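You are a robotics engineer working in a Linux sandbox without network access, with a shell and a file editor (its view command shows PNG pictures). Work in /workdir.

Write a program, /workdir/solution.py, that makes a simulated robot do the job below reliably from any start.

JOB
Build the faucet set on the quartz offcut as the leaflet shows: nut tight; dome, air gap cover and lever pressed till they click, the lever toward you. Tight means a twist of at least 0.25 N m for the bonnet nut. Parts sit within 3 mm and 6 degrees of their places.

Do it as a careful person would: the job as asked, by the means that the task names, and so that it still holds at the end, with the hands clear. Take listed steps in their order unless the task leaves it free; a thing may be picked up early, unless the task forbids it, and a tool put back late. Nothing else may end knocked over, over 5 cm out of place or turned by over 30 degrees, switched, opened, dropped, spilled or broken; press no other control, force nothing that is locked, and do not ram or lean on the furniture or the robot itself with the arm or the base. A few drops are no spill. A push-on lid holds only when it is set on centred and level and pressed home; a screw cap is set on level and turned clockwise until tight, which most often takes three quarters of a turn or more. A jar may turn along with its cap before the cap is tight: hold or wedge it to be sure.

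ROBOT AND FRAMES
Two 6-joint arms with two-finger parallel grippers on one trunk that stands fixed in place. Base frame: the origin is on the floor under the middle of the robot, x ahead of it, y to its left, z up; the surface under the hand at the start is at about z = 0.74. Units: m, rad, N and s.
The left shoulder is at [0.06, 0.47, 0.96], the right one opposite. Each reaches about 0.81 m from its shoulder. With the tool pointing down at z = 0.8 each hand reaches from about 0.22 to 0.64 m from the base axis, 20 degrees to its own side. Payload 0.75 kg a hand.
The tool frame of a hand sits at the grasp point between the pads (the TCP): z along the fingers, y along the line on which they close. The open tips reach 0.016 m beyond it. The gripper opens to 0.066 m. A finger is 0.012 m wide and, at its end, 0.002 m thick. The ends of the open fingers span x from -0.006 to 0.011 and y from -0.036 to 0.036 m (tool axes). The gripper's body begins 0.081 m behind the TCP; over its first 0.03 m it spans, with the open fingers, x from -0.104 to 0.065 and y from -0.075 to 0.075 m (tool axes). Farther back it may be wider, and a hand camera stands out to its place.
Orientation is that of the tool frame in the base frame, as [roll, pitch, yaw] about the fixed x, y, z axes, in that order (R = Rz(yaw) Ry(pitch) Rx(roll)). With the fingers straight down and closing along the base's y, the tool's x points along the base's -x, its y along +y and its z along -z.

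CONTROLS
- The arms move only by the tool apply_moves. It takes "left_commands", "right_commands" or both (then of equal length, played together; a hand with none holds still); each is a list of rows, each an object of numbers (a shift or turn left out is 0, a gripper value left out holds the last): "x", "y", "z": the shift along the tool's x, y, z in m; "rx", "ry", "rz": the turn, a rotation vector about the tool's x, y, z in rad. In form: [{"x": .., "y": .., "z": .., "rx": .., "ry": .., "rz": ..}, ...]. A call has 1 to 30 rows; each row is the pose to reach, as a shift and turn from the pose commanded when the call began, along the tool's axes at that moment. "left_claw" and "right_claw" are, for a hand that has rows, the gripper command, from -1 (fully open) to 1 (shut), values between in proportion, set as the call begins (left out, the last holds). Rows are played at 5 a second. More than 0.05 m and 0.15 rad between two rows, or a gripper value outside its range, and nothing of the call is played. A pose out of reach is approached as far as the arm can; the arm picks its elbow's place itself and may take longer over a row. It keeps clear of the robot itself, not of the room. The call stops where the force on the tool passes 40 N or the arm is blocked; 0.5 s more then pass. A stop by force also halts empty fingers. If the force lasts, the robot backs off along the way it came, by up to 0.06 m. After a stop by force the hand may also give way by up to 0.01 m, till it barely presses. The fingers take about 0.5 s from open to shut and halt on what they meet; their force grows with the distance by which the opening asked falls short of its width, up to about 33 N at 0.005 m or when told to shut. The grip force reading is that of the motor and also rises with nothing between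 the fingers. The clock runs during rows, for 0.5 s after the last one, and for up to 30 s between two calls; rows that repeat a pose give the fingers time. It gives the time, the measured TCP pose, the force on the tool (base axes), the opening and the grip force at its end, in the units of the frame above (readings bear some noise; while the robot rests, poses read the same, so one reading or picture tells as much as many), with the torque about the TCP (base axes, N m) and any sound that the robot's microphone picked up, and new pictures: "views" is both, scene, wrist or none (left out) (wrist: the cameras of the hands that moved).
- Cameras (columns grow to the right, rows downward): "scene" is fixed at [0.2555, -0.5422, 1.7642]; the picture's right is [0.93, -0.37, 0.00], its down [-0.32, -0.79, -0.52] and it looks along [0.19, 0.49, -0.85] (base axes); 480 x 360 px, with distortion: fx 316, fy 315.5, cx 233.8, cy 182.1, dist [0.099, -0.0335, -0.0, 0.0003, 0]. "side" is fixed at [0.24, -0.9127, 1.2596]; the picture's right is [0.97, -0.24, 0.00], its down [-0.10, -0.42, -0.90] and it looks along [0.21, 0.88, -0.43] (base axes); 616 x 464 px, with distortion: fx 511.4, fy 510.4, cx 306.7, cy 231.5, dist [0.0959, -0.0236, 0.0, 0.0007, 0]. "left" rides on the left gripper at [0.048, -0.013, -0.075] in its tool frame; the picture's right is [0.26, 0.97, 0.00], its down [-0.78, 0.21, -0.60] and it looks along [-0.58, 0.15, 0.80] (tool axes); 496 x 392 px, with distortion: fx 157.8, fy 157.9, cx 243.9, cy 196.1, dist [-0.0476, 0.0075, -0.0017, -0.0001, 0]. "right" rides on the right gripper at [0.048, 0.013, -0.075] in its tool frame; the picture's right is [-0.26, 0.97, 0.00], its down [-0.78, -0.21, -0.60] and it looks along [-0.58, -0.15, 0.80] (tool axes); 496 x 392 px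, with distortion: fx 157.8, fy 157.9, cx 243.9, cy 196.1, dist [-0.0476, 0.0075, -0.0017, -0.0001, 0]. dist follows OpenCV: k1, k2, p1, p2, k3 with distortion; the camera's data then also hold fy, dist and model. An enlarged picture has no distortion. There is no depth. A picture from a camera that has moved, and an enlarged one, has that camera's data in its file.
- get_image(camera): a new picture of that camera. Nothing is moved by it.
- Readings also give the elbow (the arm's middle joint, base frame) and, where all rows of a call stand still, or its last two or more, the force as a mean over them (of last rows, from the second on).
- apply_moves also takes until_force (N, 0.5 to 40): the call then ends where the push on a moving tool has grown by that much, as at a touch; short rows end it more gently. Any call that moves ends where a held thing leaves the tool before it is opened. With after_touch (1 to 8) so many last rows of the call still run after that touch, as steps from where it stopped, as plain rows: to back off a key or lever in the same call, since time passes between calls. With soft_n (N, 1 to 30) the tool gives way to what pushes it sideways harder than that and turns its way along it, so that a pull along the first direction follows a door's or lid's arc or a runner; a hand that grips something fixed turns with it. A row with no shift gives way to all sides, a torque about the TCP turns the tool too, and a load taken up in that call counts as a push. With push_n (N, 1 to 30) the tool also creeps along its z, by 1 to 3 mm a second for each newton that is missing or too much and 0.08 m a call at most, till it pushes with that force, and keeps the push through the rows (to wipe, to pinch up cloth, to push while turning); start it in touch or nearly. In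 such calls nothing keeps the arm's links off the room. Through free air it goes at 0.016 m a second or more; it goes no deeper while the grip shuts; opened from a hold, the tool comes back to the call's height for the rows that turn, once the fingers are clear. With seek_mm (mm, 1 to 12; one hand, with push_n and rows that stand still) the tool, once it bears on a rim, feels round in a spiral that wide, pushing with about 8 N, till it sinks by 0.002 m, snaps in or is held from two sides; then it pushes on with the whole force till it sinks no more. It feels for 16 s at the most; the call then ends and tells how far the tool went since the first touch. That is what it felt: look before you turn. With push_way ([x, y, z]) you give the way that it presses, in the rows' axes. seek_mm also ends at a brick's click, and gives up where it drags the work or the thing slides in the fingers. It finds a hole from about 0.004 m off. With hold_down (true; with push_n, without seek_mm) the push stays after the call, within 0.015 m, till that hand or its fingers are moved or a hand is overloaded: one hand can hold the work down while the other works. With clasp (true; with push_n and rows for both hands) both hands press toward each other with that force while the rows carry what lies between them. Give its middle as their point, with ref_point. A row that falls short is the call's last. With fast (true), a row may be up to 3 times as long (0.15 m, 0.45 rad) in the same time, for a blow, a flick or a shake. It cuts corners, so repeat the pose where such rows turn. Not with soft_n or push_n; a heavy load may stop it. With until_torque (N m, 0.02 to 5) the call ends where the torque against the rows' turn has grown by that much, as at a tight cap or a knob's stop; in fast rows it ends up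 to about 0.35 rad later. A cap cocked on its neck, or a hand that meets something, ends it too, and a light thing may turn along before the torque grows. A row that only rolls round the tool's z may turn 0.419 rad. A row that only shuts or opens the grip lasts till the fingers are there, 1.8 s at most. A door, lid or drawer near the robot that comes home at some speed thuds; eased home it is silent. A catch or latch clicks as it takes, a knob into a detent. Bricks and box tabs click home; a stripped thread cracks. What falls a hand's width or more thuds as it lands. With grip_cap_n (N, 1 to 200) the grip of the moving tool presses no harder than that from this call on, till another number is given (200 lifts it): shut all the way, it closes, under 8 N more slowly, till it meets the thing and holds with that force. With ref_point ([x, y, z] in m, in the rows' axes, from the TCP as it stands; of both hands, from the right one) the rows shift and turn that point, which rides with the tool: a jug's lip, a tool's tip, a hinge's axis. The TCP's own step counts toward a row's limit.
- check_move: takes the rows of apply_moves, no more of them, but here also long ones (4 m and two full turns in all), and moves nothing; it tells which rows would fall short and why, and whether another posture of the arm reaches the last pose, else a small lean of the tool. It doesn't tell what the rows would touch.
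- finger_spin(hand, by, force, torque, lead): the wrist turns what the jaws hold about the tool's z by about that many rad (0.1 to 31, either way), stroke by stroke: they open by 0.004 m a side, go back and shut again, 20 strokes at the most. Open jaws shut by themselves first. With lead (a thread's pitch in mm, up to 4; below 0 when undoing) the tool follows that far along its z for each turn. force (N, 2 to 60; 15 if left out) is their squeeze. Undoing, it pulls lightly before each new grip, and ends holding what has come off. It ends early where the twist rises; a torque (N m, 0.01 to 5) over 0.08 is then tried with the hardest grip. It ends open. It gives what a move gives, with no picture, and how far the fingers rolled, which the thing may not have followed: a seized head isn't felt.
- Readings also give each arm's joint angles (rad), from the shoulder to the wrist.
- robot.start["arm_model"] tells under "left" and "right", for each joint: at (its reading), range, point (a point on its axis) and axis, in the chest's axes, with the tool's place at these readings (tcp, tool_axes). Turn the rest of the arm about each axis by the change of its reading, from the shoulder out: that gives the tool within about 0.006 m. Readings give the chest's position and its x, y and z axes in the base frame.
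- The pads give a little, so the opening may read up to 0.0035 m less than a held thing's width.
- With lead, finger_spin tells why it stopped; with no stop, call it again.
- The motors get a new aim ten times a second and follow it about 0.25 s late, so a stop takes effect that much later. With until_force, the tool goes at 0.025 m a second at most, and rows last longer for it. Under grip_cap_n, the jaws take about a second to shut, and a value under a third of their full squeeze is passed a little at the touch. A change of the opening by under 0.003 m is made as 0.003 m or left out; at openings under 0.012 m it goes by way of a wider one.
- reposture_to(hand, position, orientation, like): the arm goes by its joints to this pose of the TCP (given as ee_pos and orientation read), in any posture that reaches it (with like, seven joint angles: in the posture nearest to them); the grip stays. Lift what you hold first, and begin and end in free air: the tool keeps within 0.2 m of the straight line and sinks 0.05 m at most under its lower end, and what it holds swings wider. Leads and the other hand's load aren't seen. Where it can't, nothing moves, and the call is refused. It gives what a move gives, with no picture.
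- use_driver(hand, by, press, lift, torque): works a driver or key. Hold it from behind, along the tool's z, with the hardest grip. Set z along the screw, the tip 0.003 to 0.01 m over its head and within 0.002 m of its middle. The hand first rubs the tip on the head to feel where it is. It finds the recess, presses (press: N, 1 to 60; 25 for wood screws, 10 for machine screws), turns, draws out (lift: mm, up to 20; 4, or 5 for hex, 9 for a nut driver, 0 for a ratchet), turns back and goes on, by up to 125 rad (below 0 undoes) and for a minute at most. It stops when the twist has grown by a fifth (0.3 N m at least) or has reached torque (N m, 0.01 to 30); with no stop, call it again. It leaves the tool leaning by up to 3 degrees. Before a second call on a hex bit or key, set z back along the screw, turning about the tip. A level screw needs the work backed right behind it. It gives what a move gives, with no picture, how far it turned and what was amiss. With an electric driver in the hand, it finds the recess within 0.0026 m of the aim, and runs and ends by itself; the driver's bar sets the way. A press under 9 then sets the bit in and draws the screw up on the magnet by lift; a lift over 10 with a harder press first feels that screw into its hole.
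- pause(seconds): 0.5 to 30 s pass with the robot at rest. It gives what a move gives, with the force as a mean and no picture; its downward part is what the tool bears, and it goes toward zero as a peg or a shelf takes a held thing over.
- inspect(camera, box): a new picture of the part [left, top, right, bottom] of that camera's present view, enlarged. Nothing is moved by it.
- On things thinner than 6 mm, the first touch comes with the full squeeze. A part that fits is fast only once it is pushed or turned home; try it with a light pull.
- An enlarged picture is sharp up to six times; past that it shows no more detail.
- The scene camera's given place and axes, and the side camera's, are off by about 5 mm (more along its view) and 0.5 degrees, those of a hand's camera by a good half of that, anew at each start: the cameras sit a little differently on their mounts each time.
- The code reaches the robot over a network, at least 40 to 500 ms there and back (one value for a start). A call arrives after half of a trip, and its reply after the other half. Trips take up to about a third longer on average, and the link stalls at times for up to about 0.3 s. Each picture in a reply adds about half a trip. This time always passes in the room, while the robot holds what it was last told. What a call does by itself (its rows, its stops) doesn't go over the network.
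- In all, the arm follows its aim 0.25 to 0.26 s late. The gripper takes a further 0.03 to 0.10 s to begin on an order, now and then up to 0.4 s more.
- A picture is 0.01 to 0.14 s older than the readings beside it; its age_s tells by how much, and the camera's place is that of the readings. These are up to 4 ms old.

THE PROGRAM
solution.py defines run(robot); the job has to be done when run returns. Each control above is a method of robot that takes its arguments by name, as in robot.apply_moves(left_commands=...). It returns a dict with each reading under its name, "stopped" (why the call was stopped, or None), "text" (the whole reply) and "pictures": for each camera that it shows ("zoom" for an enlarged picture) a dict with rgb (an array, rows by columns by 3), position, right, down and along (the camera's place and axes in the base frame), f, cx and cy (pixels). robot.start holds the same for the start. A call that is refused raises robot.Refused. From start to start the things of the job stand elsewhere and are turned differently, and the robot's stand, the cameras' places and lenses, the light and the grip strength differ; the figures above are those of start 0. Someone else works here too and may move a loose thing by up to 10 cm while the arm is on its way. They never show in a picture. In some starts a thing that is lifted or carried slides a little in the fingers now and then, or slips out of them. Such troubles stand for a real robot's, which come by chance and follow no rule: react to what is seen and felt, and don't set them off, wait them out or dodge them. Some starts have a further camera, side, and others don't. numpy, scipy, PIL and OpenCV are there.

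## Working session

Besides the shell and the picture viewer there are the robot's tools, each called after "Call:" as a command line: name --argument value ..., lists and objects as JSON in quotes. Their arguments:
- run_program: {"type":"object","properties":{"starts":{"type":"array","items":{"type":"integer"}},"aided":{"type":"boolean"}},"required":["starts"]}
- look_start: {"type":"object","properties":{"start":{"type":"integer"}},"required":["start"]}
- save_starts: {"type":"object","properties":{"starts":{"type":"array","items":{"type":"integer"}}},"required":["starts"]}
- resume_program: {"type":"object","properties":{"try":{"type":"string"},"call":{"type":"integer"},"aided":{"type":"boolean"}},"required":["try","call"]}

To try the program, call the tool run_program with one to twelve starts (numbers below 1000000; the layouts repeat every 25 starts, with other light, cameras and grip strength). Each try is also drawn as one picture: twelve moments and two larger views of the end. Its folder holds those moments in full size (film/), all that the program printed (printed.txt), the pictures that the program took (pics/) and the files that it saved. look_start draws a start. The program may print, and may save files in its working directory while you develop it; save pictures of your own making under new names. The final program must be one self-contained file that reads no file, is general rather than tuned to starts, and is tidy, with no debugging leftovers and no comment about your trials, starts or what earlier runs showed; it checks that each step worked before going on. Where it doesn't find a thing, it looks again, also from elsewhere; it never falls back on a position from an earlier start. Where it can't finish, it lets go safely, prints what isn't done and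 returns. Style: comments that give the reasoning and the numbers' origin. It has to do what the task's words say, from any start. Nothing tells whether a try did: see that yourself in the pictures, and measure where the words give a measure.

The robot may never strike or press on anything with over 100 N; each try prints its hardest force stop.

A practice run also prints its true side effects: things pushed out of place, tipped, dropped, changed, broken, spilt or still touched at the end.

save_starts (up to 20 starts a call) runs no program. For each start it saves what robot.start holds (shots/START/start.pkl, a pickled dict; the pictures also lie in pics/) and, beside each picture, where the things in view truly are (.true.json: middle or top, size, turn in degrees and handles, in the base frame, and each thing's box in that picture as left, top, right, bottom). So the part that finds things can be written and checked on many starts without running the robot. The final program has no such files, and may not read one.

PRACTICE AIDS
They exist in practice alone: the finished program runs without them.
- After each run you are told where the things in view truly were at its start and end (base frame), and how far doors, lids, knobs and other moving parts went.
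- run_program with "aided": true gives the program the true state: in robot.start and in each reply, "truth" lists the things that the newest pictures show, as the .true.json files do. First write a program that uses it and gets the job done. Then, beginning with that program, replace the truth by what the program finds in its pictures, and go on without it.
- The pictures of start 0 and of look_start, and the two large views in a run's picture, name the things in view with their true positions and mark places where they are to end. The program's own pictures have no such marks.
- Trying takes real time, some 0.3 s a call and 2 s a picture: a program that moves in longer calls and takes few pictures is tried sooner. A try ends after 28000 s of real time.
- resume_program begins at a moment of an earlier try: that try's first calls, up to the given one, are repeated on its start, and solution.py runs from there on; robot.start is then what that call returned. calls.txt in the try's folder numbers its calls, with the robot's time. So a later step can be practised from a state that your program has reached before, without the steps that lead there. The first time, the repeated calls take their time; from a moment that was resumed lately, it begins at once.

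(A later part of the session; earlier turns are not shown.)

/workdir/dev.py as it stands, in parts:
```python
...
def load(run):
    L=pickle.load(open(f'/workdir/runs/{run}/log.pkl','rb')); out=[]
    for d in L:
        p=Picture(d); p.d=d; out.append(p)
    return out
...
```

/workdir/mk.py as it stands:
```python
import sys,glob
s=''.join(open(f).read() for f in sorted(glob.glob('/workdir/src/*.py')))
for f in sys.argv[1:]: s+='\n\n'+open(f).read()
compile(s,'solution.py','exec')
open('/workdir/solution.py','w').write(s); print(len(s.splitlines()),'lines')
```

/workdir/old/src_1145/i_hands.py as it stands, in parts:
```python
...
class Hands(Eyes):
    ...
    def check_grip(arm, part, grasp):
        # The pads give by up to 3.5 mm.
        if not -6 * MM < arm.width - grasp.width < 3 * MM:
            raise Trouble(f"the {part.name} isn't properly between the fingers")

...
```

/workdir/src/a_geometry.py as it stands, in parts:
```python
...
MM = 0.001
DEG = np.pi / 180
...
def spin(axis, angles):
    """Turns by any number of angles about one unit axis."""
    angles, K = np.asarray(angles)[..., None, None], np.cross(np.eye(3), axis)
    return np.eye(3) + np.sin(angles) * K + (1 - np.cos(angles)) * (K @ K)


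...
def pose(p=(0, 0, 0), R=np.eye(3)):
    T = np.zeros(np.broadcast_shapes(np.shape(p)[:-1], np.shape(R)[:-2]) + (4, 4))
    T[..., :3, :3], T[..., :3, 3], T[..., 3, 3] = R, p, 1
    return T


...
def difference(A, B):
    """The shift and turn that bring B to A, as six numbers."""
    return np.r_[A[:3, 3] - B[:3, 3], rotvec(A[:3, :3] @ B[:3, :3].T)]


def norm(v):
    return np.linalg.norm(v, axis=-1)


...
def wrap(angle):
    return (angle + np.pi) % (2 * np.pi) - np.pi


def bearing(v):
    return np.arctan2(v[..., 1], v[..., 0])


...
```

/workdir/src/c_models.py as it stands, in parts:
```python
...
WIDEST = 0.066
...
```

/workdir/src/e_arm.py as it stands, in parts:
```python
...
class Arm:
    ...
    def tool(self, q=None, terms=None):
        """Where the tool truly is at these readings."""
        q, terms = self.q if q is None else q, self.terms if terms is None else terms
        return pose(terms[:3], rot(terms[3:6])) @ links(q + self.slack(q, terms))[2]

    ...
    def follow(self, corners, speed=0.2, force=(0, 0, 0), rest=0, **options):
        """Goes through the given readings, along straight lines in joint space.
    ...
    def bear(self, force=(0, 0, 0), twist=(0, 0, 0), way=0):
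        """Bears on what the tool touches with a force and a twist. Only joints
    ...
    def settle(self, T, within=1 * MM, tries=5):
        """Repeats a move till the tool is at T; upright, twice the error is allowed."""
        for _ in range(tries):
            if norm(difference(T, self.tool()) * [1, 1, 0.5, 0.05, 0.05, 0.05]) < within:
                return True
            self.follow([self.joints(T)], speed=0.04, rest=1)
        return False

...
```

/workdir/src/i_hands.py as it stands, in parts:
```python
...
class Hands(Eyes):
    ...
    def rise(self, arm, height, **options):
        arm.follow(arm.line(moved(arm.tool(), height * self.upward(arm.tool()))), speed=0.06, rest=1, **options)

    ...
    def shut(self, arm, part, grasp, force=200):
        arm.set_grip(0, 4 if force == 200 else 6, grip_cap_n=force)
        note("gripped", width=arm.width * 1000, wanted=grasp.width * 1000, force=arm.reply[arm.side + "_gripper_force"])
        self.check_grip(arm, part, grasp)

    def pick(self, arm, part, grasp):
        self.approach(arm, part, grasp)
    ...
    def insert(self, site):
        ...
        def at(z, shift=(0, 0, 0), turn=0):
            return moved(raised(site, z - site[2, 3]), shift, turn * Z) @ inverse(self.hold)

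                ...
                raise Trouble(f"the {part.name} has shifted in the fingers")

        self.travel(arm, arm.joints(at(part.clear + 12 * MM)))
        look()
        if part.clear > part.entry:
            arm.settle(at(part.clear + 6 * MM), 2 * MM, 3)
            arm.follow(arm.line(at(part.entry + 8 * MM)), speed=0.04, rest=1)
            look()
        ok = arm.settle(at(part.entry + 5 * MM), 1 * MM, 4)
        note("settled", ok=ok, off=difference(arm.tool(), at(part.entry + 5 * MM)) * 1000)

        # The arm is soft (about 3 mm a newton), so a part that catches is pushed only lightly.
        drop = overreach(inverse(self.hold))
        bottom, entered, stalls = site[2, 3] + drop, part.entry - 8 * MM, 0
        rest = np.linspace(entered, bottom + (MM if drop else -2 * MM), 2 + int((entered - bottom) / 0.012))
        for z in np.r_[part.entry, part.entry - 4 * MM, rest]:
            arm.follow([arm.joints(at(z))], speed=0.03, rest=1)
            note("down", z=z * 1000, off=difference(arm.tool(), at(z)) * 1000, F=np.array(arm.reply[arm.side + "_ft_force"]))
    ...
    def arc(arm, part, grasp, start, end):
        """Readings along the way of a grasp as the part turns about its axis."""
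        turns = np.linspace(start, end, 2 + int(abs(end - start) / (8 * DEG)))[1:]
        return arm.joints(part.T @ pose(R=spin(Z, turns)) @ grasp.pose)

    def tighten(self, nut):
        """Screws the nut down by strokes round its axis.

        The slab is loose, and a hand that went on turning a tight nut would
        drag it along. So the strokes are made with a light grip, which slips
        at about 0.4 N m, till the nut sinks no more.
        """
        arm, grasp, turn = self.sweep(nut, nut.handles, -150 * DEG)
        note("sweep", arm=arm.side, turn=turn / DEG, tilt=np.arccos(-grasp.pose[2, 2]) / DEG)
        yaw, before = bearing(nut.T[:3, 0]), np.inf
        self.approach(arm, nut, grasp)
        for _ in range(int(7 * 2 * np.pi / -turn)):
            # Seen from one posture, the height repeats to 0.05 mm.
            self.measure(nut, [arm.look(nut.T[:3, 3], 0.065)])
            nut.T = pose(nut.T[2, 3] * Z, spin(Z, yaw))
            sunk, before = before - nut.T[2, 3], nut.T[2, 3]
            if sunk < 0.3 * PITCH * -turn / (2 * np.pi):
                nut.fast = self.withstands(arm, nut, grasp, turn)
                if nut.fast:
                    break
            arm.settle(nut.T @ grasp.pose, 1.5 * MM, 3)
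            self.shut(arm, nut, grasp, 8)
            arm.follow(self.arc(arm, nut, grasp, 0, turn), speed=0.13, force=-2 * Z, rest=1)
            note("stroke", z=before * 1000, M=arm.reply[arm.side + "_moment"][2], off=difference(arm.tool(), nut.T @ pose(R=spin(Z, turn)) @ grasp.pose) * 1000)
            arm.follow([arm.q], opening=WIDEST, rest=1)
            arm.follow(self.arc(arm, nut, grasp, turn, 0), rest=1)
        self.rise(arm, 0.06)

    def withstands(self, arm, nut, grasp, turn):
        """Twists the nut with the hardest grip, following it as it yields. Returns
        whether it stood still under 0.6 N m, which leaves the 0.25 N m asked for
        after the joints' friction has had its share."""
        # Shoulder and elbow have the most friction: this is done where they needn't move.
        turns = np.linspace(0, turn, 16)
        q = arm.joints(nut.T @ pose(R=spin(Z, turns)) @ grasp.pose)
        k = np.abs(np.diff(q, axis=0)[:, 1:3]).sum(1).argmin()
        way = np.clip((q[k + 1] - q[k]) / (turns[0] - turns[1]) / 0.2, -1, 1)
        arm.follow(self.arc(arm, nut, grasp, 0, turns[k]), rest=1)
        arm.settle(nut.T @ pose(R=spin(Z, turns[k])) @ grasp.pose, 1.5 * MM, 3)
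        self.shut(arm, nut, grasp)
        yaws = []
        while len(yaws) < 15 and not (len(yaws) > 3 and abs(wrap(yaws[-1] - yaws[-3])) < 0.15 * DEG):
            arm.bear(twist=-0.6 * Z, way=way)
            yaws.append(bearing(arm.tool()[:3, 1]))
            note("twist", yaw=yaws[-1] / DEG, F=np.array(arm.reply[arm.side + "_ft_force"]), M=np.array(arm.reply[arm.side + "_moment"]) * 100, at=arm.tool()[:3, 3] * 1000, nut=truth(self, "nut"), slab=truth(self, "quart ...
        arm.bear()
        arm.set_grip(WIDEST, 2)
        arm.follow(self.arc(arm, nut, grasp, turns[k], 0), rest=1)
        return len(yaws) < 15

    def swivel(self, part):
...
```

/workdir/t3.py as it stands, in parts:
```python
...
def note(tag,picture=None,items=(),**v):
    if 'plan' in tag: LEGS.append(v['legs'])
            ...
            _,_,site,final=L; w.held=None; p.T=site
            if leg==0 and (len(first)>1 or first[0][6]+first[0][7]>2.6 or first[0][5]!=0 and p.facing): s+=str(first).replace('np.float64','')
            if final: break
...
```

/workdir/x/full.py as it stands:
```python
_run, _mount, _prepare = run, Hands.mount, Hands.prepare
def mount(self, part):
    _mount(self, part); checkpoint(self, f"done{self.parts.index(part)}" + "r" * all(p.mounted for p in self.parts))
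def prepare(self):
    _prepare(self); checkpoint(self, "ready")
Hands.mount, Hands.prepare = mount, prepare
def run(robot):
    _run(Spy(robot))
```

```bash
cd /workdir; python - <<'E'
s=open('src/i_hands.py').read()
old=s[s.index("            arm.follow(self.arc(arm, nut, grasp, 0, turn), speed=0.13"):s.index("        self.rise(arm, 0.06)\n")]
new='''            for start, end in pairwise(np.linspace(0, turn, 4)):
                arm.follow(self.arc(arm, nut, grasp, start, end), speed=0.13, force=-2 * Z, rest=1)
                # Fingers that slip begin to drag the nut sideways; on a free one they stray 2.5 mm at most.
                if norm((arm.tool() - nut.T @ pose(R=spin(Z, end)) @ grasp.pose)[:2, 3]) > 4 * MM:
                    break
            note("stroke", z=before * 1000, end=end / DEG, M=arm.reply[arm.side + "_moment"][2], off=difference(arm.tool(), nut.T @ pose(R=spin(Z, end)) @ grasp.pose) * 1000)
            arm.follow([arm.q], opening=WIDEST, rest=1)
            arm.follow(self.arc(arm, nut, grasp, end, 0), rest=1)
'''
s=s.replace(old,new)
old=s[s.index("        yaws = []\n"):s.index("            yaws.append(")]
new='''        # A free nut follows by 3 degrees a time; the pads creep by about 0.3.
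        yaws, still = [], False
        while len(yaws) < 12 and not still:
            arm.bear(twist=-0.7 * Z, way=way)
'''
s=s.replace(old,new)
s=s.replace('''            yaws.append(bearing(arm.tool()[:3, 1]))
''','''            yaws.append(bearing(arm.tool()[:3, 1]))
            still = len(yaws) > 4 and abs(wrap(yaws[-1] - yaws[-4])) < 1.5 * DEG
''')
s=s.replace("        return len(yaws) < 15\n","        return still\n").replace("under 0.6 N m","under 0.7 N m")
s=s.replace('''        self.check_grip(arm, part, grasp)

    def pick''','''        if force == 200:
            self.check_grip(arm, part, grasp)

    def pick''')
s=s.replace("        ok = arm.settle(at(part.entry + 5 * MM), 1 * MM, 4)\n        note(\"settled\", ok=ok, off","        arm.settle(at(part.entry + 5 * MM), 1 * MM, 4)\n        note(\"settled\", off")
open('src/i_hands.py','w').write(s)
E
head -24 src/a_geometry.py; python --version
```

```text
from collections import namedtuple
from contextlib import suppress
from functools import cached_property, lru_cache, partial
from itertools import islice

import cv2
import numpy as np
from scipy.spatial import ConvexHull, cKDTree
from scipy.spatial.transform import Rotation

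MM = 0.001
DEG = np.pi / 180
X, Y, Z = np.eye(3)
IDENTITY = np.eye(4)


class Trouble(Exception):
    """A step didn't work out."""


# ----------------------------------------------------------------------------
# Poses: 4x4 matrices, in metres
# ----------------------------------------------------------------------------

Python 3.13.15
```

```bash
cd /workdir; sed -i 's/^from itertools import islice$/from itertools import islice, pairwise/' src/a_geometry.py; python mk.py x/dbg.py x/full.py; cp -r src old/src_1310
```

```text
2215 lines
```

Call:
run_program --starts '[150,151,154,163]' --aided true

```text
start 150: the program ran to its end; ended at 1805 s after 979 calls; force stops 1, the hardest at 44 N; side effects: none; picture: runs/019_start150/film.png
truly, at the start (base frame, m): base ring middle [0.45, 0.2, 0.764], turned -90.0 degrees; bearing ring middle [0.45, 0.285, 0.762], turned -90.0 degrees; swivel spout middle [0.651, 0.36, 0.773], turned 129.0 degrees; bearing ring middle [0.45, 0.37, 0.762], turned -90.0 degrees; faucet cartridge middle [0.378, -0.137, 0.788], turned -14.0 degrees; soap pump middle [0.575, -0.282, 0.762], turned -133.0 degrees; bonnet nut middle [0.39, -0.292, 0.764], turned -85.0 degrees; dome cover middle [0.378, -0.388, 0.759], turned 113.0 degrees; faucet lever middle [0.605, -0.23, 0.775], turned -90.0 degrees; air gap cover middle [0.687, -0.33, 0.778], turned -166.0 degrees; purple t-shirt middle [0.487, -0.608, 0.784], its own corners (two of the hem, then the upper outer ends) [[0.495, -0.702, 0.743], [0.469, -0.598, 0.742], [0.616, -0.689, 0.752], [0.428, -0.677, 0.741]], the middle of its top edge [0.519, -0.498, 0.745], 12% lying open; quartz offcut middle [0.525, -0.015, 0.817], turned -90.0 degrees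; faucet kit board middle [0.535, -0.015, 0.769], turned -90.0 degrees
truly, at the end (base frame, m): base ring middle [0.521, -0.018, 0.812], turned -135.0 degrees; bearing ring middle [0.521, -0.018, 0.872], turned -171.0 degrees; swivel spout middle [0.438, -0.018, 0.862], turned -90.0 degrees; bearing ring middle [0.521, -0.018, 0.819], turned -166.0 degrees; faucet cartridge middle [0.519, -0.018, 0.895], turned -91.0 degrees; soap pump middle [0.493, -0.113, 0.822], turned -92.0 degrees; bonnet nut middle [0.521, -0.018, 0.887], turned 162.0 degrees; dome cover middle [0.521, -0.018, 0.906], turned -158.0 degrees; faucet lever middle [0.482, -0.017, 0.932], turned -91.0 degrees; air gap cover middle [0.522, 0.077, 0.836], turned 135.0 degrees; purple t-shirt middle [0.487, -0.608, 0.784], its own corners (two of the hem, then the upper outer ends) [[0.495, -0.702, 0.743], [0.469, -0.598, 0.742], [0.616, -0.689, 0.752], [0.428, -0.677, 0.741]], the middle of its top edge [0.519, -0.498, 0.745], 12% lying open; polishing cloth middle [0.499, 0.525, 0.766], its own corners [[0.557, 0.601, 0.744], [0.515, 0.505, 0.742], [0.404, 0.599, 0.744], [0.6, 0.477, 0.751]], 21% lying open
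The faucet set is built.

start 151: the program ran to its end; ended at 1768 s after 810 calls; force stops 0; side effects: none; picture: runs/019_start151/film.png
truly, at the start (base frame, m): base ring middle [0.5, 0.1, 0.764], turned -90.0 degrees; bearing ring middle [0.5, 0.185, 0.762], turned -90.0 degrees; swivel spout middle [0.647, 0.219, 0.778], turned 154.0 degrees; bearing ring middle [0.5, 0.27, 0.762], turned -90.0 degrees; faucet cartridge middle [0.439, -0.181, 0.788], turned 9.0 degrees; soap pump middle [0.618, -0.388, 0.762], turned 37.0 degrees; bonnet nut middle [0.45, -0.379, 0.764], turned -164.0 degrees; dome cover middle [0.419, -0.462, 0.757], turned -103.0 degrees; faucet lever middle [0.63, -0.317, 0.77], turned 76.0 degrees; air gap cover middle [0.698, -0.498, 0.778], turned 113.0 degrees; quartz offcut middle [0.575, -0.115, 0.817], turned -90.0 degrees; faucet kit board middle [0.585, -0.115, 0.769], turned -90.0 degrees
truly, at the end (base frame, m): base ring middle [0.575, -0.115, 0.812], turned -150.0 degrees; bearing ring middle [0.575, -0.116, 0.819], turned 136.0 degrees; swivel spout middle [0.491, -0.112, 0.862], turned -93.0 degrees; bearing ring middle [0.574, -0.115, 0.872], turned -132.0 degrees; faucet cartridge middle [0.573, -0.116, 0.895], turned -94.0 degrees; soap pump middle [0.547, -0.209, 0.822], turned -93.0 degrees; bonnet nut middle [0.575, -0.116, 0.887], turned -77.0 degrees; dome cover middle [0.575, -0.116, 0.906], turned 137.0 degrees; faucet lever middle [0.536, -0.113, 0.932], turned -94.0 degrees; air gap cover middle [0.575, -0.021, 0.836], turned 79.0 degrees; polishing cloth middle [0.549, 0.425, 0.766], its own corners [[0.607, 0.501, 0.744], [0.565, 0.405, 0.742], [0.454, 0.499, 0.744],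 [0.65, 0.377, 0.751]], 21% lying open; purple t-shirt middle [0.537, -0.708, 0.784], its own corners (two of the hem, then the upper outer ends) [[0.545, -0.802, 0.743], [0.519, -0.698, 0.742], [0.666, -0.789, 0.752], [0.478, -0.777, 0.741]], the middle of its top edge [0.569, -0.598, 0.745], 12% lying open
The faucet set is built.

start 154: the program ran to its end; ended at 1846 s after 838 calls; force stops 0; side effects: none; picture: runs/019_start154/film.png
truly, at the start (base frame, m): base ring middle [0.45, 0.2, 0.764], turned -90.0 degrees; bearing ring middle [0.45, 0.285, 0.762], turned -90.0 degrees; swivel spout middle [0.595, 0.283, 0.795], turned 180.0 degrees; bearing ring middle [0.45, 0.37, 0.762], turned -90.0 degrees; faucet cartridge middle [0.295, -0.268, 0.756], turned -84.0 degrees; soap pump middle [0.666, -0.304, 0.757], turned 128.0 degrees; bonnet nut middle [0.42, -0.141, 0.764], turned 98.0 degrees; dome cover middle [0.469, -0.428, 0.759], turned -52.0 degrees; faucet lever middle [0.605, -0.23, 0.775], turned -90.0 degrees; air gap cover middle [0.64, -0.369, 0.778], turned 12.0 degrees; quartz offcut middle [0.525, -0.015, 0.817], turned -90.0 degrees; faucet kit board middle [0.535, -0.015, 0.769], turned -90.0 degrees
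truly, at the end (base frame, m): base ring middle [0.524, -0.015, 0.812], turned -29.0 degrees; bearing ring middle [0.524, -0.015, 0.819], turned -147.0 degrees; swivel spout middle [0.439, -0.013, 0.862], turned -91.0 degrees; bearing ring middle [0.523, -0.016, 0.872], turned -155.0 degrees; faucet cartridge middle [0.522, -0.015, 0.895], turned -90.0 degrees; soap pump middle [0.495, -0.111, 0.822], turned -88.0 degrees; bonnet nut middle [0.523, -0.015, 0.887], turned 157.0 degrees; dome cover middle [0.523, -0.015, 0.906], turned 68.0 degrees; faucet lever middle [0.484, -0.015, 0.932], turned -90.0 degrees; air gap cover middle [0.523, 0.08, 0.836], turned 136.0 degrees; purple t-shirt middle [0.487, -0.608, 0.784], its own corners (two of the hem, then the upper outer ends) [[0.495, -0.702, 0.743], [0.469, -0.598, 0.742], [0.616, -0.689, 0.752], [0.428, -0.677, 0.741]], the middle of its top edge [0.519, -0.498, 0.745], 12% lying open; polishing cloth middle [0.499, 0.525, 0.766], its own corners [[0.557, 0.601, 0.744], [0.515, 0.505, 0.742], [0.404, 0.599, 0.744], [0.6, 0.477, 0.751]], 21% lying open
The faucet set is built.

start 163: the program ran to its end; ended at 1607 s after 742 calls; force stops 0; side effects: none; picture: runs/019_start163/film.png
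truly, at the start (base frame, m): base ring middle [0.45, 0.2, 0.764], turned -90.0 degrees; bearing ring middle [0.45, 0.285, 0.762], turned -90.0 degrees; swivel spout middle [0.688, 0.231, 0.784], turned -79.0 degrees; bearing ring middle [0.45, 0.37, 0.762], turned -90.0 degrees; faucet cartridge middle [0.389, -0.07, 0.788], turned -13.0 degrees; soap pump middle [0.585, -0.447, 0.755], turned -109.0 degrees; bonnet nut middle [0.384, -0.16, 0.764], turned -159.0 degrees; dome cover middle [0.436, -0.362, 0.759], turned -173.0 degrees; faucet lever middle [0.568, -0.267, 0.77], turned 5.0 degrees; air gap cover middle [0.737, -0.292, 0.762], turned 90.0 degrees; quartz offcut middle [0.525, -0.015, 0.817], turned -90.0 degrees; faucet kit board middle [0.535, -0.015, 0.769], turned -90.0 degrees
truly, at the end (base frame, m): base ring middle [0.524, -0.016, 0.812], turned -58.0 degrees; bearing ring middle [0.525, -0.016, 0.819], turned -14.0 degrees; swivel spout middle [0.44, -0.013, 0.862], turned -92.0 degrees; bearing ring middle [0.524, -0.016, 0.872], turned -173.0 degrees; faucet cartridge middle [0.523, -0.016, 0.895], turned -90.0 degrees; soap pump middle [0.585, -0.447, 0.755], turned -109.0 degrees; bonnet nut middle [0.524, -0.016, 0.887], turned -61.0 degrees; dome cover middle [0.524, -0.016, 0.906], turned -104.0 degrees; faucet lever middle [0.485, -0.016, 0.932], turned -90.0 degrees; air gap cover middle [0.737, -0.292, 0.762], turned 90.0 degrees; purple t-shirt middle [0.487, -0.608, 0.784], its own corners (two of the hem, then the upper outer ends) [[0.495, -0.702, 0.743], [0.469, -0.598, 0.742], [0.616, -0.689, 0.752], [0.428, -0.677, 0.741]], the middle of its top edge [0.519, -0.498, 0.745], 12% lying open; polishing cloth middle [0.499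, 0.525, 0.766], its own corners [[0.557, 0.601, 0.744], [0.515, 0.505, 0.742], [0.404, 0.599, 0.744], [0.6, 0.477, 0.751]], 21% lying open
Stopped: no grip brings the air gap cover to its seat.
Not done: air gap cover, soap pump
```

```bash
cd /workdir; for r in 150 151 154 163; do echo == $r; grep -E "TROUBLE|CHECKPOINT|->|wiggled|plan" runs/019_start$r/notes.txt | sed 's/np.float64//g' | cut -c1-190; done
```

```text
== 150
[70] CHECKPOINT ready clock=152.00 cpu=107.68 MB=320
[75]    plan legs=[(left  37 37 [0.00 0.00] -45 0.30 0.40)]
[84]    plan legs=[(left  37 36 [0.00 0.00] -45 0.00 0.50)]
[99] wiggled stalls=1 before=75.66 after=66.70
[111] CHECKPOINT done0 clock=255.20 cpu=117.56 MB=320
[115]    plan legs=[(left  36 37 [0.00 0.00] -75 1.00 0.40)]
[127]    plan legs=[(left  37 36 [0.00 0.00] -75 0.00 0.40)]
[148] CHECKPOINT done1 clock=315.30 cpu=126.61 MB=320
[152]    plan legs=[(left  48 44 [0.00 0.00] -119 1.10 2.50)]
[152]    plan legs=[(left  48 44 [0.00 0.00] -119 1.10 2.50)]
[161]    plan legs=[(left  45 39 [0.00 0.00] -135 0.00 2.90)]
[161]    plan legs=[(left  45 39 [0.00 0.00] -135 0.00 2.90)]
[223] CHECKPOINT done2 clock=454.60 cpu=140.65 MB=320
[227]    plan legs=[(left  36 37 [0.00 0.00] -75 1.20 0.40)]
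[240]    plan legs=[(left  37 36 [0.00 0.00] -75 0.00 0.40)]
[253] wiggled stalls=1 before=76.42 after=71.96
[262] CHECKPOINT done3 clock=520.20 cpu=151.81 MB=320
[267]    plan legs=[(right  37 37 [0.00 0.00] 0 0.40 0.40)]
[279]    plan legs=[(right  36 36 [0.00 0.00] 0 0.00 0.40)]
[297] CHECKPOINT done4 clock=578.80 cpu=160.15 MB=320
[301]    plan legs=[(right  36 37 [0.00 0.00] -119 0.20 0.20)]
[311]    plan legs=[(right  38 38 [0.00 0.00] -119 0.00 0.20)]
[644] CHECKPOINT done5 clock=1206.70 cpu=187.89 MB=320
[648]    plan legs=[(right  36 37 [0.00 0.00] 0 0.30 3.10)]
[648]    plan legs=[(right  36 37 [0.00 0.00] 0 0.30 3.10)]
[659]    plan legs=[(right  37 36 [0.00 0.00] 0 0.00 3.20)]
[659]    plan legs=[(right  37 36 [0.00 0.00] 0 0.00 3.20)]
[696]    -> stopped=None heard=snap
[702] CHECKPOINT done6 clock=1298.10 cpu=202.01 MB=320
[706]    plan legs=[(right  30 29 [0.00 0.00] 0 1.10 1.50)]
[706]    plan legs=[(right  30 29 [0.00 0.00] 0 1.10 1.50)]
[720]    plan legs=[(right  33 29 [0.00 0.00] 0 0.00 2.20)]
[736] wiggled stalls=1 before=120.20 after=121.17
[742] wiggled stalls=2 before=121.19 after=116.31
[750] wiggled stalls=3 before=112.99 after=107.15
[775]    -> stopped=stopped in row 3 (right hand): the force on the tool passed its limit at 44 N (the readings are from after the stop); the commanded pose is now the measured one heard=sna
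[781] CHECKPOINT done7 clock=1432.50 cpu=216.67 MB=320
[785]    plan legs=[(right  30 29 [-205.00 -80.00] 0 0.10 0.10) (left  37 37 [0.00 95.00] -45 0.20 0.50)]
[799]    plan legs=[(right  30 28 [-205.00 -80.00] -14 0.00 0.10) (left  37 37 [0.00 95.00] -59 0.20 0.50)]
[811]    plan legs=[(left  36 37 [0.00 95.00] -59 0.20 0.50)]
[824]    plan legs=[(left  36 36 [0.00 95.00] -59 0.00 0.50)]
[860]    -> stopped=None heard=snap
[866] CHECKPOINT done8 clock=1587.60 cpu=242.64 MB=320
[871]    plan legs=[(right  23 70 [0.00 -95.00] 105 0.40 3.30)]
[871]    plan legs=[(right  23 70 [0.00 -95.00] 105 0.40 3.30)]
[882] TROUBLE what=the hand doesn't get to the soap pump
[889]    plan legs=[(right  46 44 [0.00 -95.00] 90 0.60 3.70)]
[889]    plan legs=[(right  46 44 [0.00 -95.00] 90 0.60 3.70)]
[898]    plan legs=[(right  50 44 [0.00 -95.00] 90 0.00 2.10)]
[953] CHECKPOINT done9r clock=1748.40 cpu=267.08 MB=320
[973] CHECKPOINT done2r clock=1788.00 cpu=271.77 MB=320
[978] CHECKPOINT done9r clock=1800.30 cpu=273.44 MB=320
== 151
[68] CHECKPOINT ready clock=162.50 cpu=105.86 MB=323
[73]    plan legs=[(right  50 51 [0.00 0.00] -59 2.00 0.40)]
[83]    plan legs=[(right  50 51 [0.00 0.00] -59 0.00 0.40)]
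[105] CHECKPOINT done0 clock=271.90 cpu=114.36 MB=323
[110]    plan legs=[(left  11 11 [-205.00 120.00] -165 0.80 0.10) (right  21 21 [0.00 0.00] -165 0.20 0.30)]
[124]    plan legs=[(left  11 11 [-205.00 120.00] -165 0.00 0.10) (right  21 21 [0.00 0.00] -165 0.20 0.30)]
[135]    plan legs=[(right  20 21 [0.00 0.00] -135 0.30 0.40)]
[148]    plan legs=[(right  22 22 [0.00 0.00] -135 0.00 0.40)]
[169] CHECKPOINT done1 clock=401.50 cpu=131.34 MB=323
[174]    plan legs=[(left  30 26 [-228.00 33.00] -105 0.90 0.40) (right  46 44 [0.00 0.00] 0 0.60 0.70)]
[185]    plan legs=[(left  29 30 [-228.00 33.00] -105 0.00 0.50) (right  46 44 [0.00 0.00] 0 0.60 0.70)]
[195]    plan legs=[(right  41 44 [0.00 0.00] 0 0.80 0.70)]
[205]    plan legs=[(right  41 38 [0.00 0.00] -14 0.00 1.90)]
[246] CHECKPOINT done2 clock=553.80 cpu=147.65 MB=323
[251]    plan legs=[(left  12 11 [-205.00 120.00] -75 0.90 0.10) (right  29 29 [0.00 0.00] -75 0.20 0.20)]
[261]    plan legs=[(left  12 11 [-205.00 120.00] -90 0.00 0.10) (right  29 29 [0.00 0.00] -90 0.20 0.20)]
[271]    plan legs=[(right  29 29 [0.00 0.00] -14 0.30 0.30)]
[284]    plan legs=[(right  29 29 [0.00 0.00] 14 0.00 0.30)]
[299] CHECKPOINT done3 clock=668.00 cpu=166.42 MB=323
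[303]    plan legs=[(right  29 29 [0.00 0.00] 0 0.40 0.40)]
[315]    plan legs=[(right  30 29 [0.00 0.00] 0 0.00 0.40)]
[336] CHECKPOINT done4 clock=736.00 cpu=174.14 MB=323
[340]    plan legs=[(right  29 29 [0.00 0.00] -90 0.10 0.10)]
[349]    plan legs=[(right  30 30 [0.00 0.00] -90 0.00 0.10)]
[537] CHECKPOINT done5 clock=1191.90 cpu=195.88 MB=323
[541]    plan legs=[(right  6 29 [0.00 0.00] -105 0.40 3.10)]
[541]    plan legs=[(right  6 29 [0.00 0.00] -105 0.40 3.10)]
[552]    plan legs=[(right  6 30 [0.00 0.00] -105 0.00 3.40)]
[552]    plan legs=[(right  6 30 [0.00 0.00] -105 0.00 3.40)]
[589]    -> stopped=None heard=snap
[595] CHECKPOINT done6 clock=1306.70 cpu=211.75 MB=323
[599]    plan legs=[(right  22 21 [-195.00 -237.00] -75 0.80 0.80) (right  29 29 [0.00 0.00] 0 1.00 1.00)]
[610]    plan legs=[(right  22 22 [-195.00 -237.00] -75 0.00 0.70) (right  29 29 [0.00 0.00] 0 1.00 1.00)]
[620]    plan legs=[(right  29 29 [0.00 0.00] 0 1.00 1.00)]
[630]    plan legs=[(right  31 28 [0.00 0.00] 0 0.00 0.60)]
[645] wiggled stalls=1 before=123.22 after=122.85
[651] wiggled stalls=2 before=122.63 after=121.32
[658] wiggled stalls=3 before=120.80 after=107.46
[682]    -> stopped=None heard=snap
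[688] CHECKPOINT done7 clock=1493.10 cpu=229.81 MB=323
[692]    plan legs=[(right  58 58 [0.00 95.00] -29 0.50 0.80)]
[705]    plan legs=[(right  58 59 [0.00 95.00] -29 0.00 0.90)]
[723]    -> stopped=None heard=snap
[730] CHECKPOINT done8 clock=1583.70 cpu=240.88 MB=323
[734]    plan legs=[(right  11 90 [0.00 -95.00] 180 0.20 6.30)]
[734]    plan legs=[(right  11 7 [-220.00 -250.00] -165 0.20 0.10) (right  27 70 [0.00 -95.00] 90 0.10 3.40)]
[743]    plan legs=[(right  8 7 [-220.00 -250.00] -165 0.00 0.10) (right  27 70 [0.00 -95.00] 90 0.10 3.40)]
[754]    plan legs=[(right  22 70 [0.00 -95.00] 90 0.10 3.40)]
[754]    plan legs=[(right  22 70 [0.00 -95.00] 90 0.10 3.40)]
[763]    plan legs=[(right  19 70 [0.00 -95.00] 90 0.00 3.30)]
[763]    plan legs=[(right  19 70 [0.00 -95.00] 90 0.00 3.30)]
[801] CHECKPOINT done9r clock=1744.50 cpu=265.76 MB=323
[805] CHECKPOINT done2r clock=1752.80 cpu=267.45 MB=323
[809] CHECKPOINT done9r clock=1762.20 cpu=269.10 MB=323
== 154
[70] CHECKPOINT ready clock=169.30 cpu=105.60 MB=321
[75]    plan legs=[(left  37 37 [0.00 0.00] 59 0.40 0.30)]
[89]    plan legs=[(left  36 36 [0.00 0.00] 59 0.00 0.30)]
[111] CHECKPOINT done0 clock=277.70 cpu=114.31 MB=321
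[115]    plan legs=[(left  36 37 [0.00 0.00] -59 1.00 0.30)]
[126]    plan legs=[(left  36 37 [0.00 0.00] -59 0.00 0.30)]
[147] CHECKPOINT done1 clock=347.50 cpu=123.38 MB=321
[151]    plan legs=[(left  43 44 [0.00 0.00] -119 0.60 2.40)]
[151]    plan legs=[(left  43 44 [0.00 0.00] -119 0.60 2.40)]
[161]    plan legs=[(left  42 42 [0.00 0.00] -119 0.00 2.50)]
[217] CHECKPOINT done2 clock=495.40 cpu=136.06 MB=321
[221]    plan legs=[(left  36 37 [0.00 0.00] -59 1.20 0.30)]
[232]    plan legs=[(left  36 36 [0.00 0.00] -59 0.00 0.30)]
[249] CHECKPOINT done3 clock=561.40 cpu=145.98 MB=321
[256]    plan legs=[(right  0 90 [-102.00 -280.00] -165 0.50 2.00) (right  37 37 [0.00 0.00] 0 0.50 0.50)]
[266]    plan legs=[(right  6 89 [-102.00 -280.00] -165 0.00 2.00) (right  37 37 [0.00 0.00] 0 0.50 0.50)]
[283]    plan legs=[(right  0 0 [-204.00 -79.00] 59 0.00 0.00) (right  37 37 [0.00 0.00] 0 0.40 0.40)]
[293]    plan legs=[(right  0 0 [-204.00 -79.00] 59 0.00 0.00) (right  37 37 [0.00 0.00] 0 0.40 0.40)]
[303]    plan legs=[(right  36 37 [0.00 0.00] 0 0.40 0.40)]
[313]    plan legs=[(right  36 36 [0.00 0.00] 0 0.00 0.40)]
[334] CHECKPOINT done4 clock=761.40 cpu=176.17 MB=321
[338]    plan legs=[(right  37 37 [0.00 0.00] 45 0.20 0.20)]
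[349]    plan legs=[(right  37 38 [0.00 0.00] 45 0.00 0.20)]
[542] CHECKPOINT done5 clock=1224.20 cpu=200.08 MB=321
[546]    plan legs=[(right  36 37 [0.00 0.00] -29 0.30 3.30)]
[546]    plan legs=[(right  36 37 [0.00 0.00] -29 0.30 3.30)]
[556]    plan legs=[(right  36 36 [0.00 0.00] 29 0.00 3.70)]
[556]    plan legs=[(right  36 36 [0.00 0.00] 29 0.00 3.70)]
[598]    -> stopped=None heard=snap
[604] CHECKPOINT done6 clock=1348.10 cpu=216.04 MB=321
[608]    plan legs=[(right  37 37 [0.00 0.00] 0 1.40 1.30)]
[608]    plan legs=[(right  37 37 [0.00 0.00] 0 1.40 1.30)]
[619]    plan legs=[(right  39 35 [0.00 0.00] 0 0.00 1.40)]
[653]    -> stopped=None heard=snap
[659] CHECKPOINT done7 clock=1454.60 cpu=226.41 MB=321
[664]    plan legs=[(right  12 11 [-205.00 80.00] 29 0.00 0.00) (left  21 21 [0.00 95.00] -29 0.10 0.40)]
[677]    plan legs=[(right  11 11 [-205.00 80.00] 29 0.00 0.00) (left  21 21 [0.00 95.00] -29 0.10 0.40)]
[689]    plan legs=[(left  21 21 [0.00 95.00] 119 0.10 0.40)]
[698]    plan legs=[(left  21 21 [0.00 95.00] 119 0.00 0.50)]
[734]    -> stopped=None heard=snap
[740] CHECKPOINT done8 clock=1624.70 cpu=250.20 MB=321
[745]    plan legs=[(right makeshift 22 29 [-72.00 -236.00] 0 1.80 1.10) (right  27 70 [0.00 -95.00] 90 0.10 3.10)]
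[756]    plan legs=[(right makeshift 21 31 [-72.00 -236.00] 0 0.00 1.10) (right  27 70 [0.00 -95.00] 90 0.10 3.10)]
[766]    plan legs=[(right  23 70 [0.00 -95.00] 90 0.20 3.10)]
[766]    plan legs=[(right  23 70 [0.00 -95.00] 90 0.20 3.10)]
[776]    plan legs=[(right  22 69 [0.00 -95.00] 90 0.00 2.80)]
[776]    plan legs=[(right  22 69 [0.00 -95.00] 90 0.00 2.80)]
[829] CHECKPOINT done9r clock=1819.20 cpu=276.10 MB=321
[833] CHECKPOINT done2r clock=1829.10 cpu=277.77 MB=321
[837] CHECKPOINT done9r clock=1840.10 cpu=279.61 MB=321
== 163
[110] CHECKPOINT ready clock=262.60 cpu=112.89 MB=354
[114]    plan legs=[(left  36 37 [0.00 0.00] 59 0.30 0.30)]
[128]    plan legs=[(left  36 36 [0.00 0.00] 29 0.00 0.30)]
[150] CHECKPOINT done0 clock=342.50 cpu=121.25 MB=354
[154]    plan legs=[(left  37 37 [0.00 0.00] 75 1.00 0.30)]
[166]    plan legs=[(left  37 36 [0.00 0.00] 75 0.00 0.30)]
[187] CHECKPOINT done1 clock=412.10 cpu=129.71 MB=354
[225]    plan legs=[(left makeshift 36 50 [-205.00 -90.00] -90 2.60 1.50) (right  46 44 [0.00 0.00] 0 0.60 1.00)]
[235]    plan legs=[(left makeshift 36 49 [-205.00 -90.00] -90 0.00 1.60) (right  46 44 [0.00 0.00] 0 0.60 1.00)]
[245]    plan legs=[(right  44 44 [0.00 0.00] 0 0.90 1.00)]
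[256]    plan legs=[(right  44 40 [0.00 0.00] -14 0.00 1.50)]
[299] CHECKPOINT done2 clock=662.90 cpu=194.94 MB=354
[303]    plan legs=[(left  36 37 [0.00 0.00] -75 1.20 0.30)]
[312]    plan legs=[(left  36 36 [0.00 0.00] -75 0.00 0.30)]
[329] CHECKPOINT done3 clock=719.30 cpu=204.52 MB=354
[334]    plan legs=[(right  36 37 [0.00 0.00] 0 0.40 0.40)]
[343]    plan legs=[(right  36 36 [0.00 0.00] 0 0.00 0.40)]
[355] wiggled stalls=1 before=73.79 after=62.10
[366] CHECKPOINT done4 clock=791.80 cpu=213.12 MB=354
[370]    plan legs=[(right  36 37 [0.00 0.00] 150 0.20 0.20)]
[379]    plan legs=[(right  37 37 [0.00 0.00] 150 0.00 0.20)]
[553] CHECKPOINT done5 clock=1209.40 cpu=236.72 MB=354
[557]    plan legs=[(right  36 37 [0.00 0.00] 180 0.30 3.40)]
[557]    plan legs=[(right  36 37 [0.00 0.00] 180 0.30 3.40)]
[566]    plan legs=[(right  36 36 [0.00 0.00] 150 0.00 3.10)]
[566]    plan legs=[(right  36 36 [0.00 0.00] 150 0.00 3.10)]
[581]    -> stopped=None heard=snap
[587] CHECKPOINT done6 clock=1275.30 cpu=248.81 MB=354
[591]    plan legs=[(right  36 37 [0.00 0.00] 0 1.70 1.50)]
[591]    plan legs=[(right  36 37 [0.00 0.00] 0 1.70 1.50)]
[604]    plan legs=[(right  36 35 [0.00 0.00] 0 0.00 1.50)]
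[636]    -> stopped=None heard=snap
[642] CHECKPOINT done7 clock=1374.50 cpu=260.32 MB=354
[647] TROUBLE what=no grip brings the air gap cover to its seat
[654] TROUBLE what=no grip brings the air gap cover to its seat
[661] TROUBLE what=no grip brings the air gap cover to its seat
[668] TROUBLE what=no grip brings the air gap cover to its seat
[675] TROUBLE what=no grip brings the air gap cover to its seat
[682] TROUBLE what=no grip brings the air gap cover to its seat
[689] TROUBLE what=no grip brings the air gap cover to its seat
[696] TROUBLE what=no grip brings the air gap cover to its seat
[703] TROUBLE what=no grip brings the air gap cover to its seat
[710] TROUBLE what=no grip brings the air gap cover to its seat
[717] TROUBLE what=no grip brings the air gap cover to its seat
[724] TROUBLE what=no grip brings the air gap cover to its seat
[731] TROUBLE what=no grip brings the air gap cover to its seat
[738] TROUBLE what=no grip brings the air gap cover to its seat
```

View /workdir/runs/019_start150/film.png

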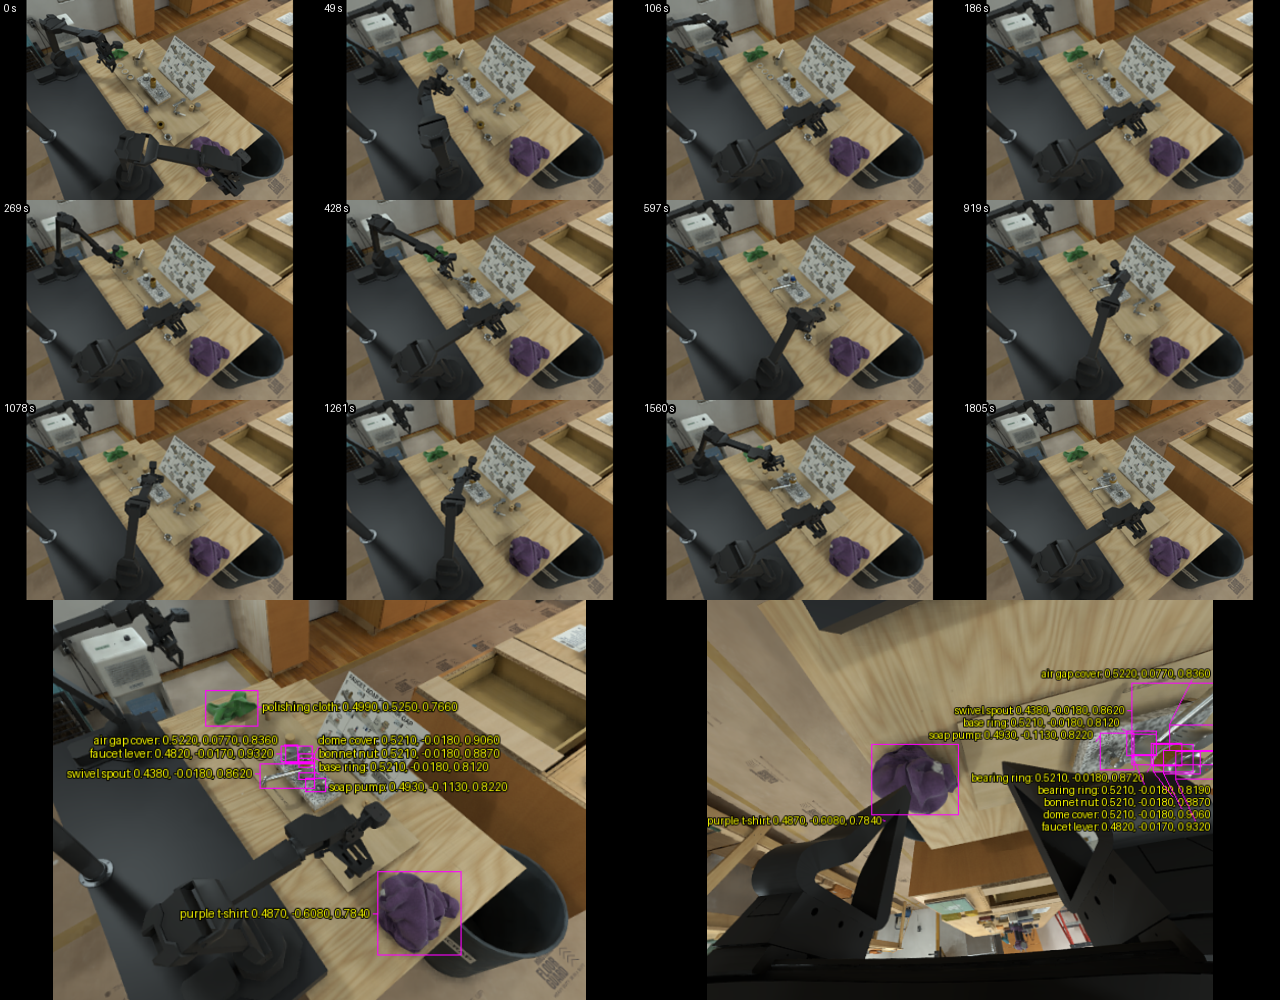

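```bash
cd /workdir; for r in 150 151 154 163; do stat -c '%w %y %n' runs/019_start$r/notes.txt runs/019_start$r/cp_ready.pkl runs/019_start$r/film.png | cut -c12-19,47-55,72-; done; cat > tm.py <<'E'
import pickle,sys,numpy as np,re
def calls(run):
    out=[]
    with open(f'runs/{run}/calls.pkl','rb') as f:
        while True:
            try: out.append(pickle.load(f))
            except EOFError: return out
if __name__=='__main__':
  for run in sys.argv[1:]:
    C=calls(run); cps=[(int(m[1]),m[2]) for m in re.finditer(r'\[(\d+)\] CHECKPOINT (\w+)',open(f'runs/{run}/notes.txt').read())]
    a=0; clock=0; print(run,'total',sum(c[4] for c in C).__round__())
    for b,name in cps:
        S=C[a:b]; ins=[c for c in S if c[1]=='inspect']; mv=[c for c in S if c[1]!='inspect']
        ck=[c[3]['clock'] for c in S if 'clock' in c[3]][-1]
        rows=sum(len(v) for c in mv for k,v in c[2].items() if k.endswith('commands'))
        print(f'  {name:7s} pics {len(ins):3d} {sum(c[4] for c in ins):5.0f}s  moves {len(mv):3d} rows {rows:4d} {sum(c[4] for c in mv):5.0f}s  sim {ck-clock:4.0f}s  ratio {sum(c[4] for c in S)/(ck-clock):.1f}'); a=b; clock=ck
E
python tm.py 019_start150 019_start163; nproc; free -m; uptime
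```

```text
13:02:22 15:28:09 runs/019_start150/notes.txt
13:12:54 13:12:54 runs/019_start150/cp_ready.pkl
15:30:00 00:00:00 runs/019_start150/film.png
13:02:25 15:07:23 runs/019_start151/notes.txt
13:13:43 13:13:43 runs/019_start151/cp_ready.pkl
15:09:34 00:00:00 runs/019_start151/film.png
13:02:23 15:13:38 runs/019_start154/notes.txt
13:13:44 13:13:44 runs/019_start154/cp_ready.pkl
15:15:44 00:00:00 runs/019_start154/film.png
13:02:24 14:42:39 runs/019_start163/notes.txt
13:17:10 13:17:10 runs/019_start163/cp_ready.pkl
14:44:53 00:00:00 runs/019_start163/film.png
019_start150 total 8459
  ready   pics  32    56s  moves  38 rows  500   434s  sim  152s  ratio 3.2
  done0   pics  10    20s  moves  31 rows  218   335s  sim  103s  ratio 3.4
  done1   pics   9    13s  moves  28 rows  159   202s  sim   60s  ratio 3.6
  done2   pics  17    23s  moves  58 rows  417   477s  sim  139s  ratio 3.6
  done3   pics  10    13s  moves  29 rows  175   218s  sim   66s  ratio 3.5
  done4   pics   9    11s  moves  26 rows  166   180s  sim   59s  ratio 3.3
  done5   pics  39    51s  moves 308 rows 1872  3383s  sim  628s  ratio 5.5
  done6   pics  14    25s  moves  44 rows  242   457s  sim   91s  ratio 5.3
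  done7   pics  16    42s  moves  63 rows  398   914s  sim  134s  ratio 7.1
  done8   pics  19    32s  moves  66 rows  427   672s  sim  155s  ratio 4.5
  done9r  pics  21    31s  moves  66 rows  448   673s  sim  161s  ratio 4.4
  done2r  pics   6     8s  moves  14 rows  119   141s  sim   40s  ratio 3.8
  done9r  pics   2     2s  moves   3 rows   42    32s  sim   12s  ratio 2.8
019_start163 total 5700
  ready   pics  52   104s  moves  58 rows  707   641s  sim  263s  ratio 2.8
  done0   pics   9    16s  moves  31 rows  158   237s  sim   80s  ratio 3.2
  done1   pics   9    15s  moves  28 rows  177   209s  sim   70s  ratio 3.2
  done2   pics  35    52s  moves  77 rows  627   591s  sim  251s  ratio 2.6
  done3   pics   9    14s  moves  21 rows  129   146s  sim   56s  ratio 2.8
  done4   pics  10    25s  moves  27 rows  191   230s  sim   72s  ratio 3.5
  done5   pics  32    57s  moves 155 rows 1210  1953s  sim  418s  ratio 4.8
  done6   pics  10    17s  moves  24 rows  152   234s  sim   66s  ratio 3.8
  done7   pics  13    28s  moves  42 rows  250   435s  sim   99s  ratio 4.7
2
               total        used        free      shared  buff/cache   available
Mem:            3984         366        3641          13         201        3618
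Swap:              0           0           0
 15:31:40 up  9:24,  0 users,  load average: 0.00, 0.02, 0.04
```

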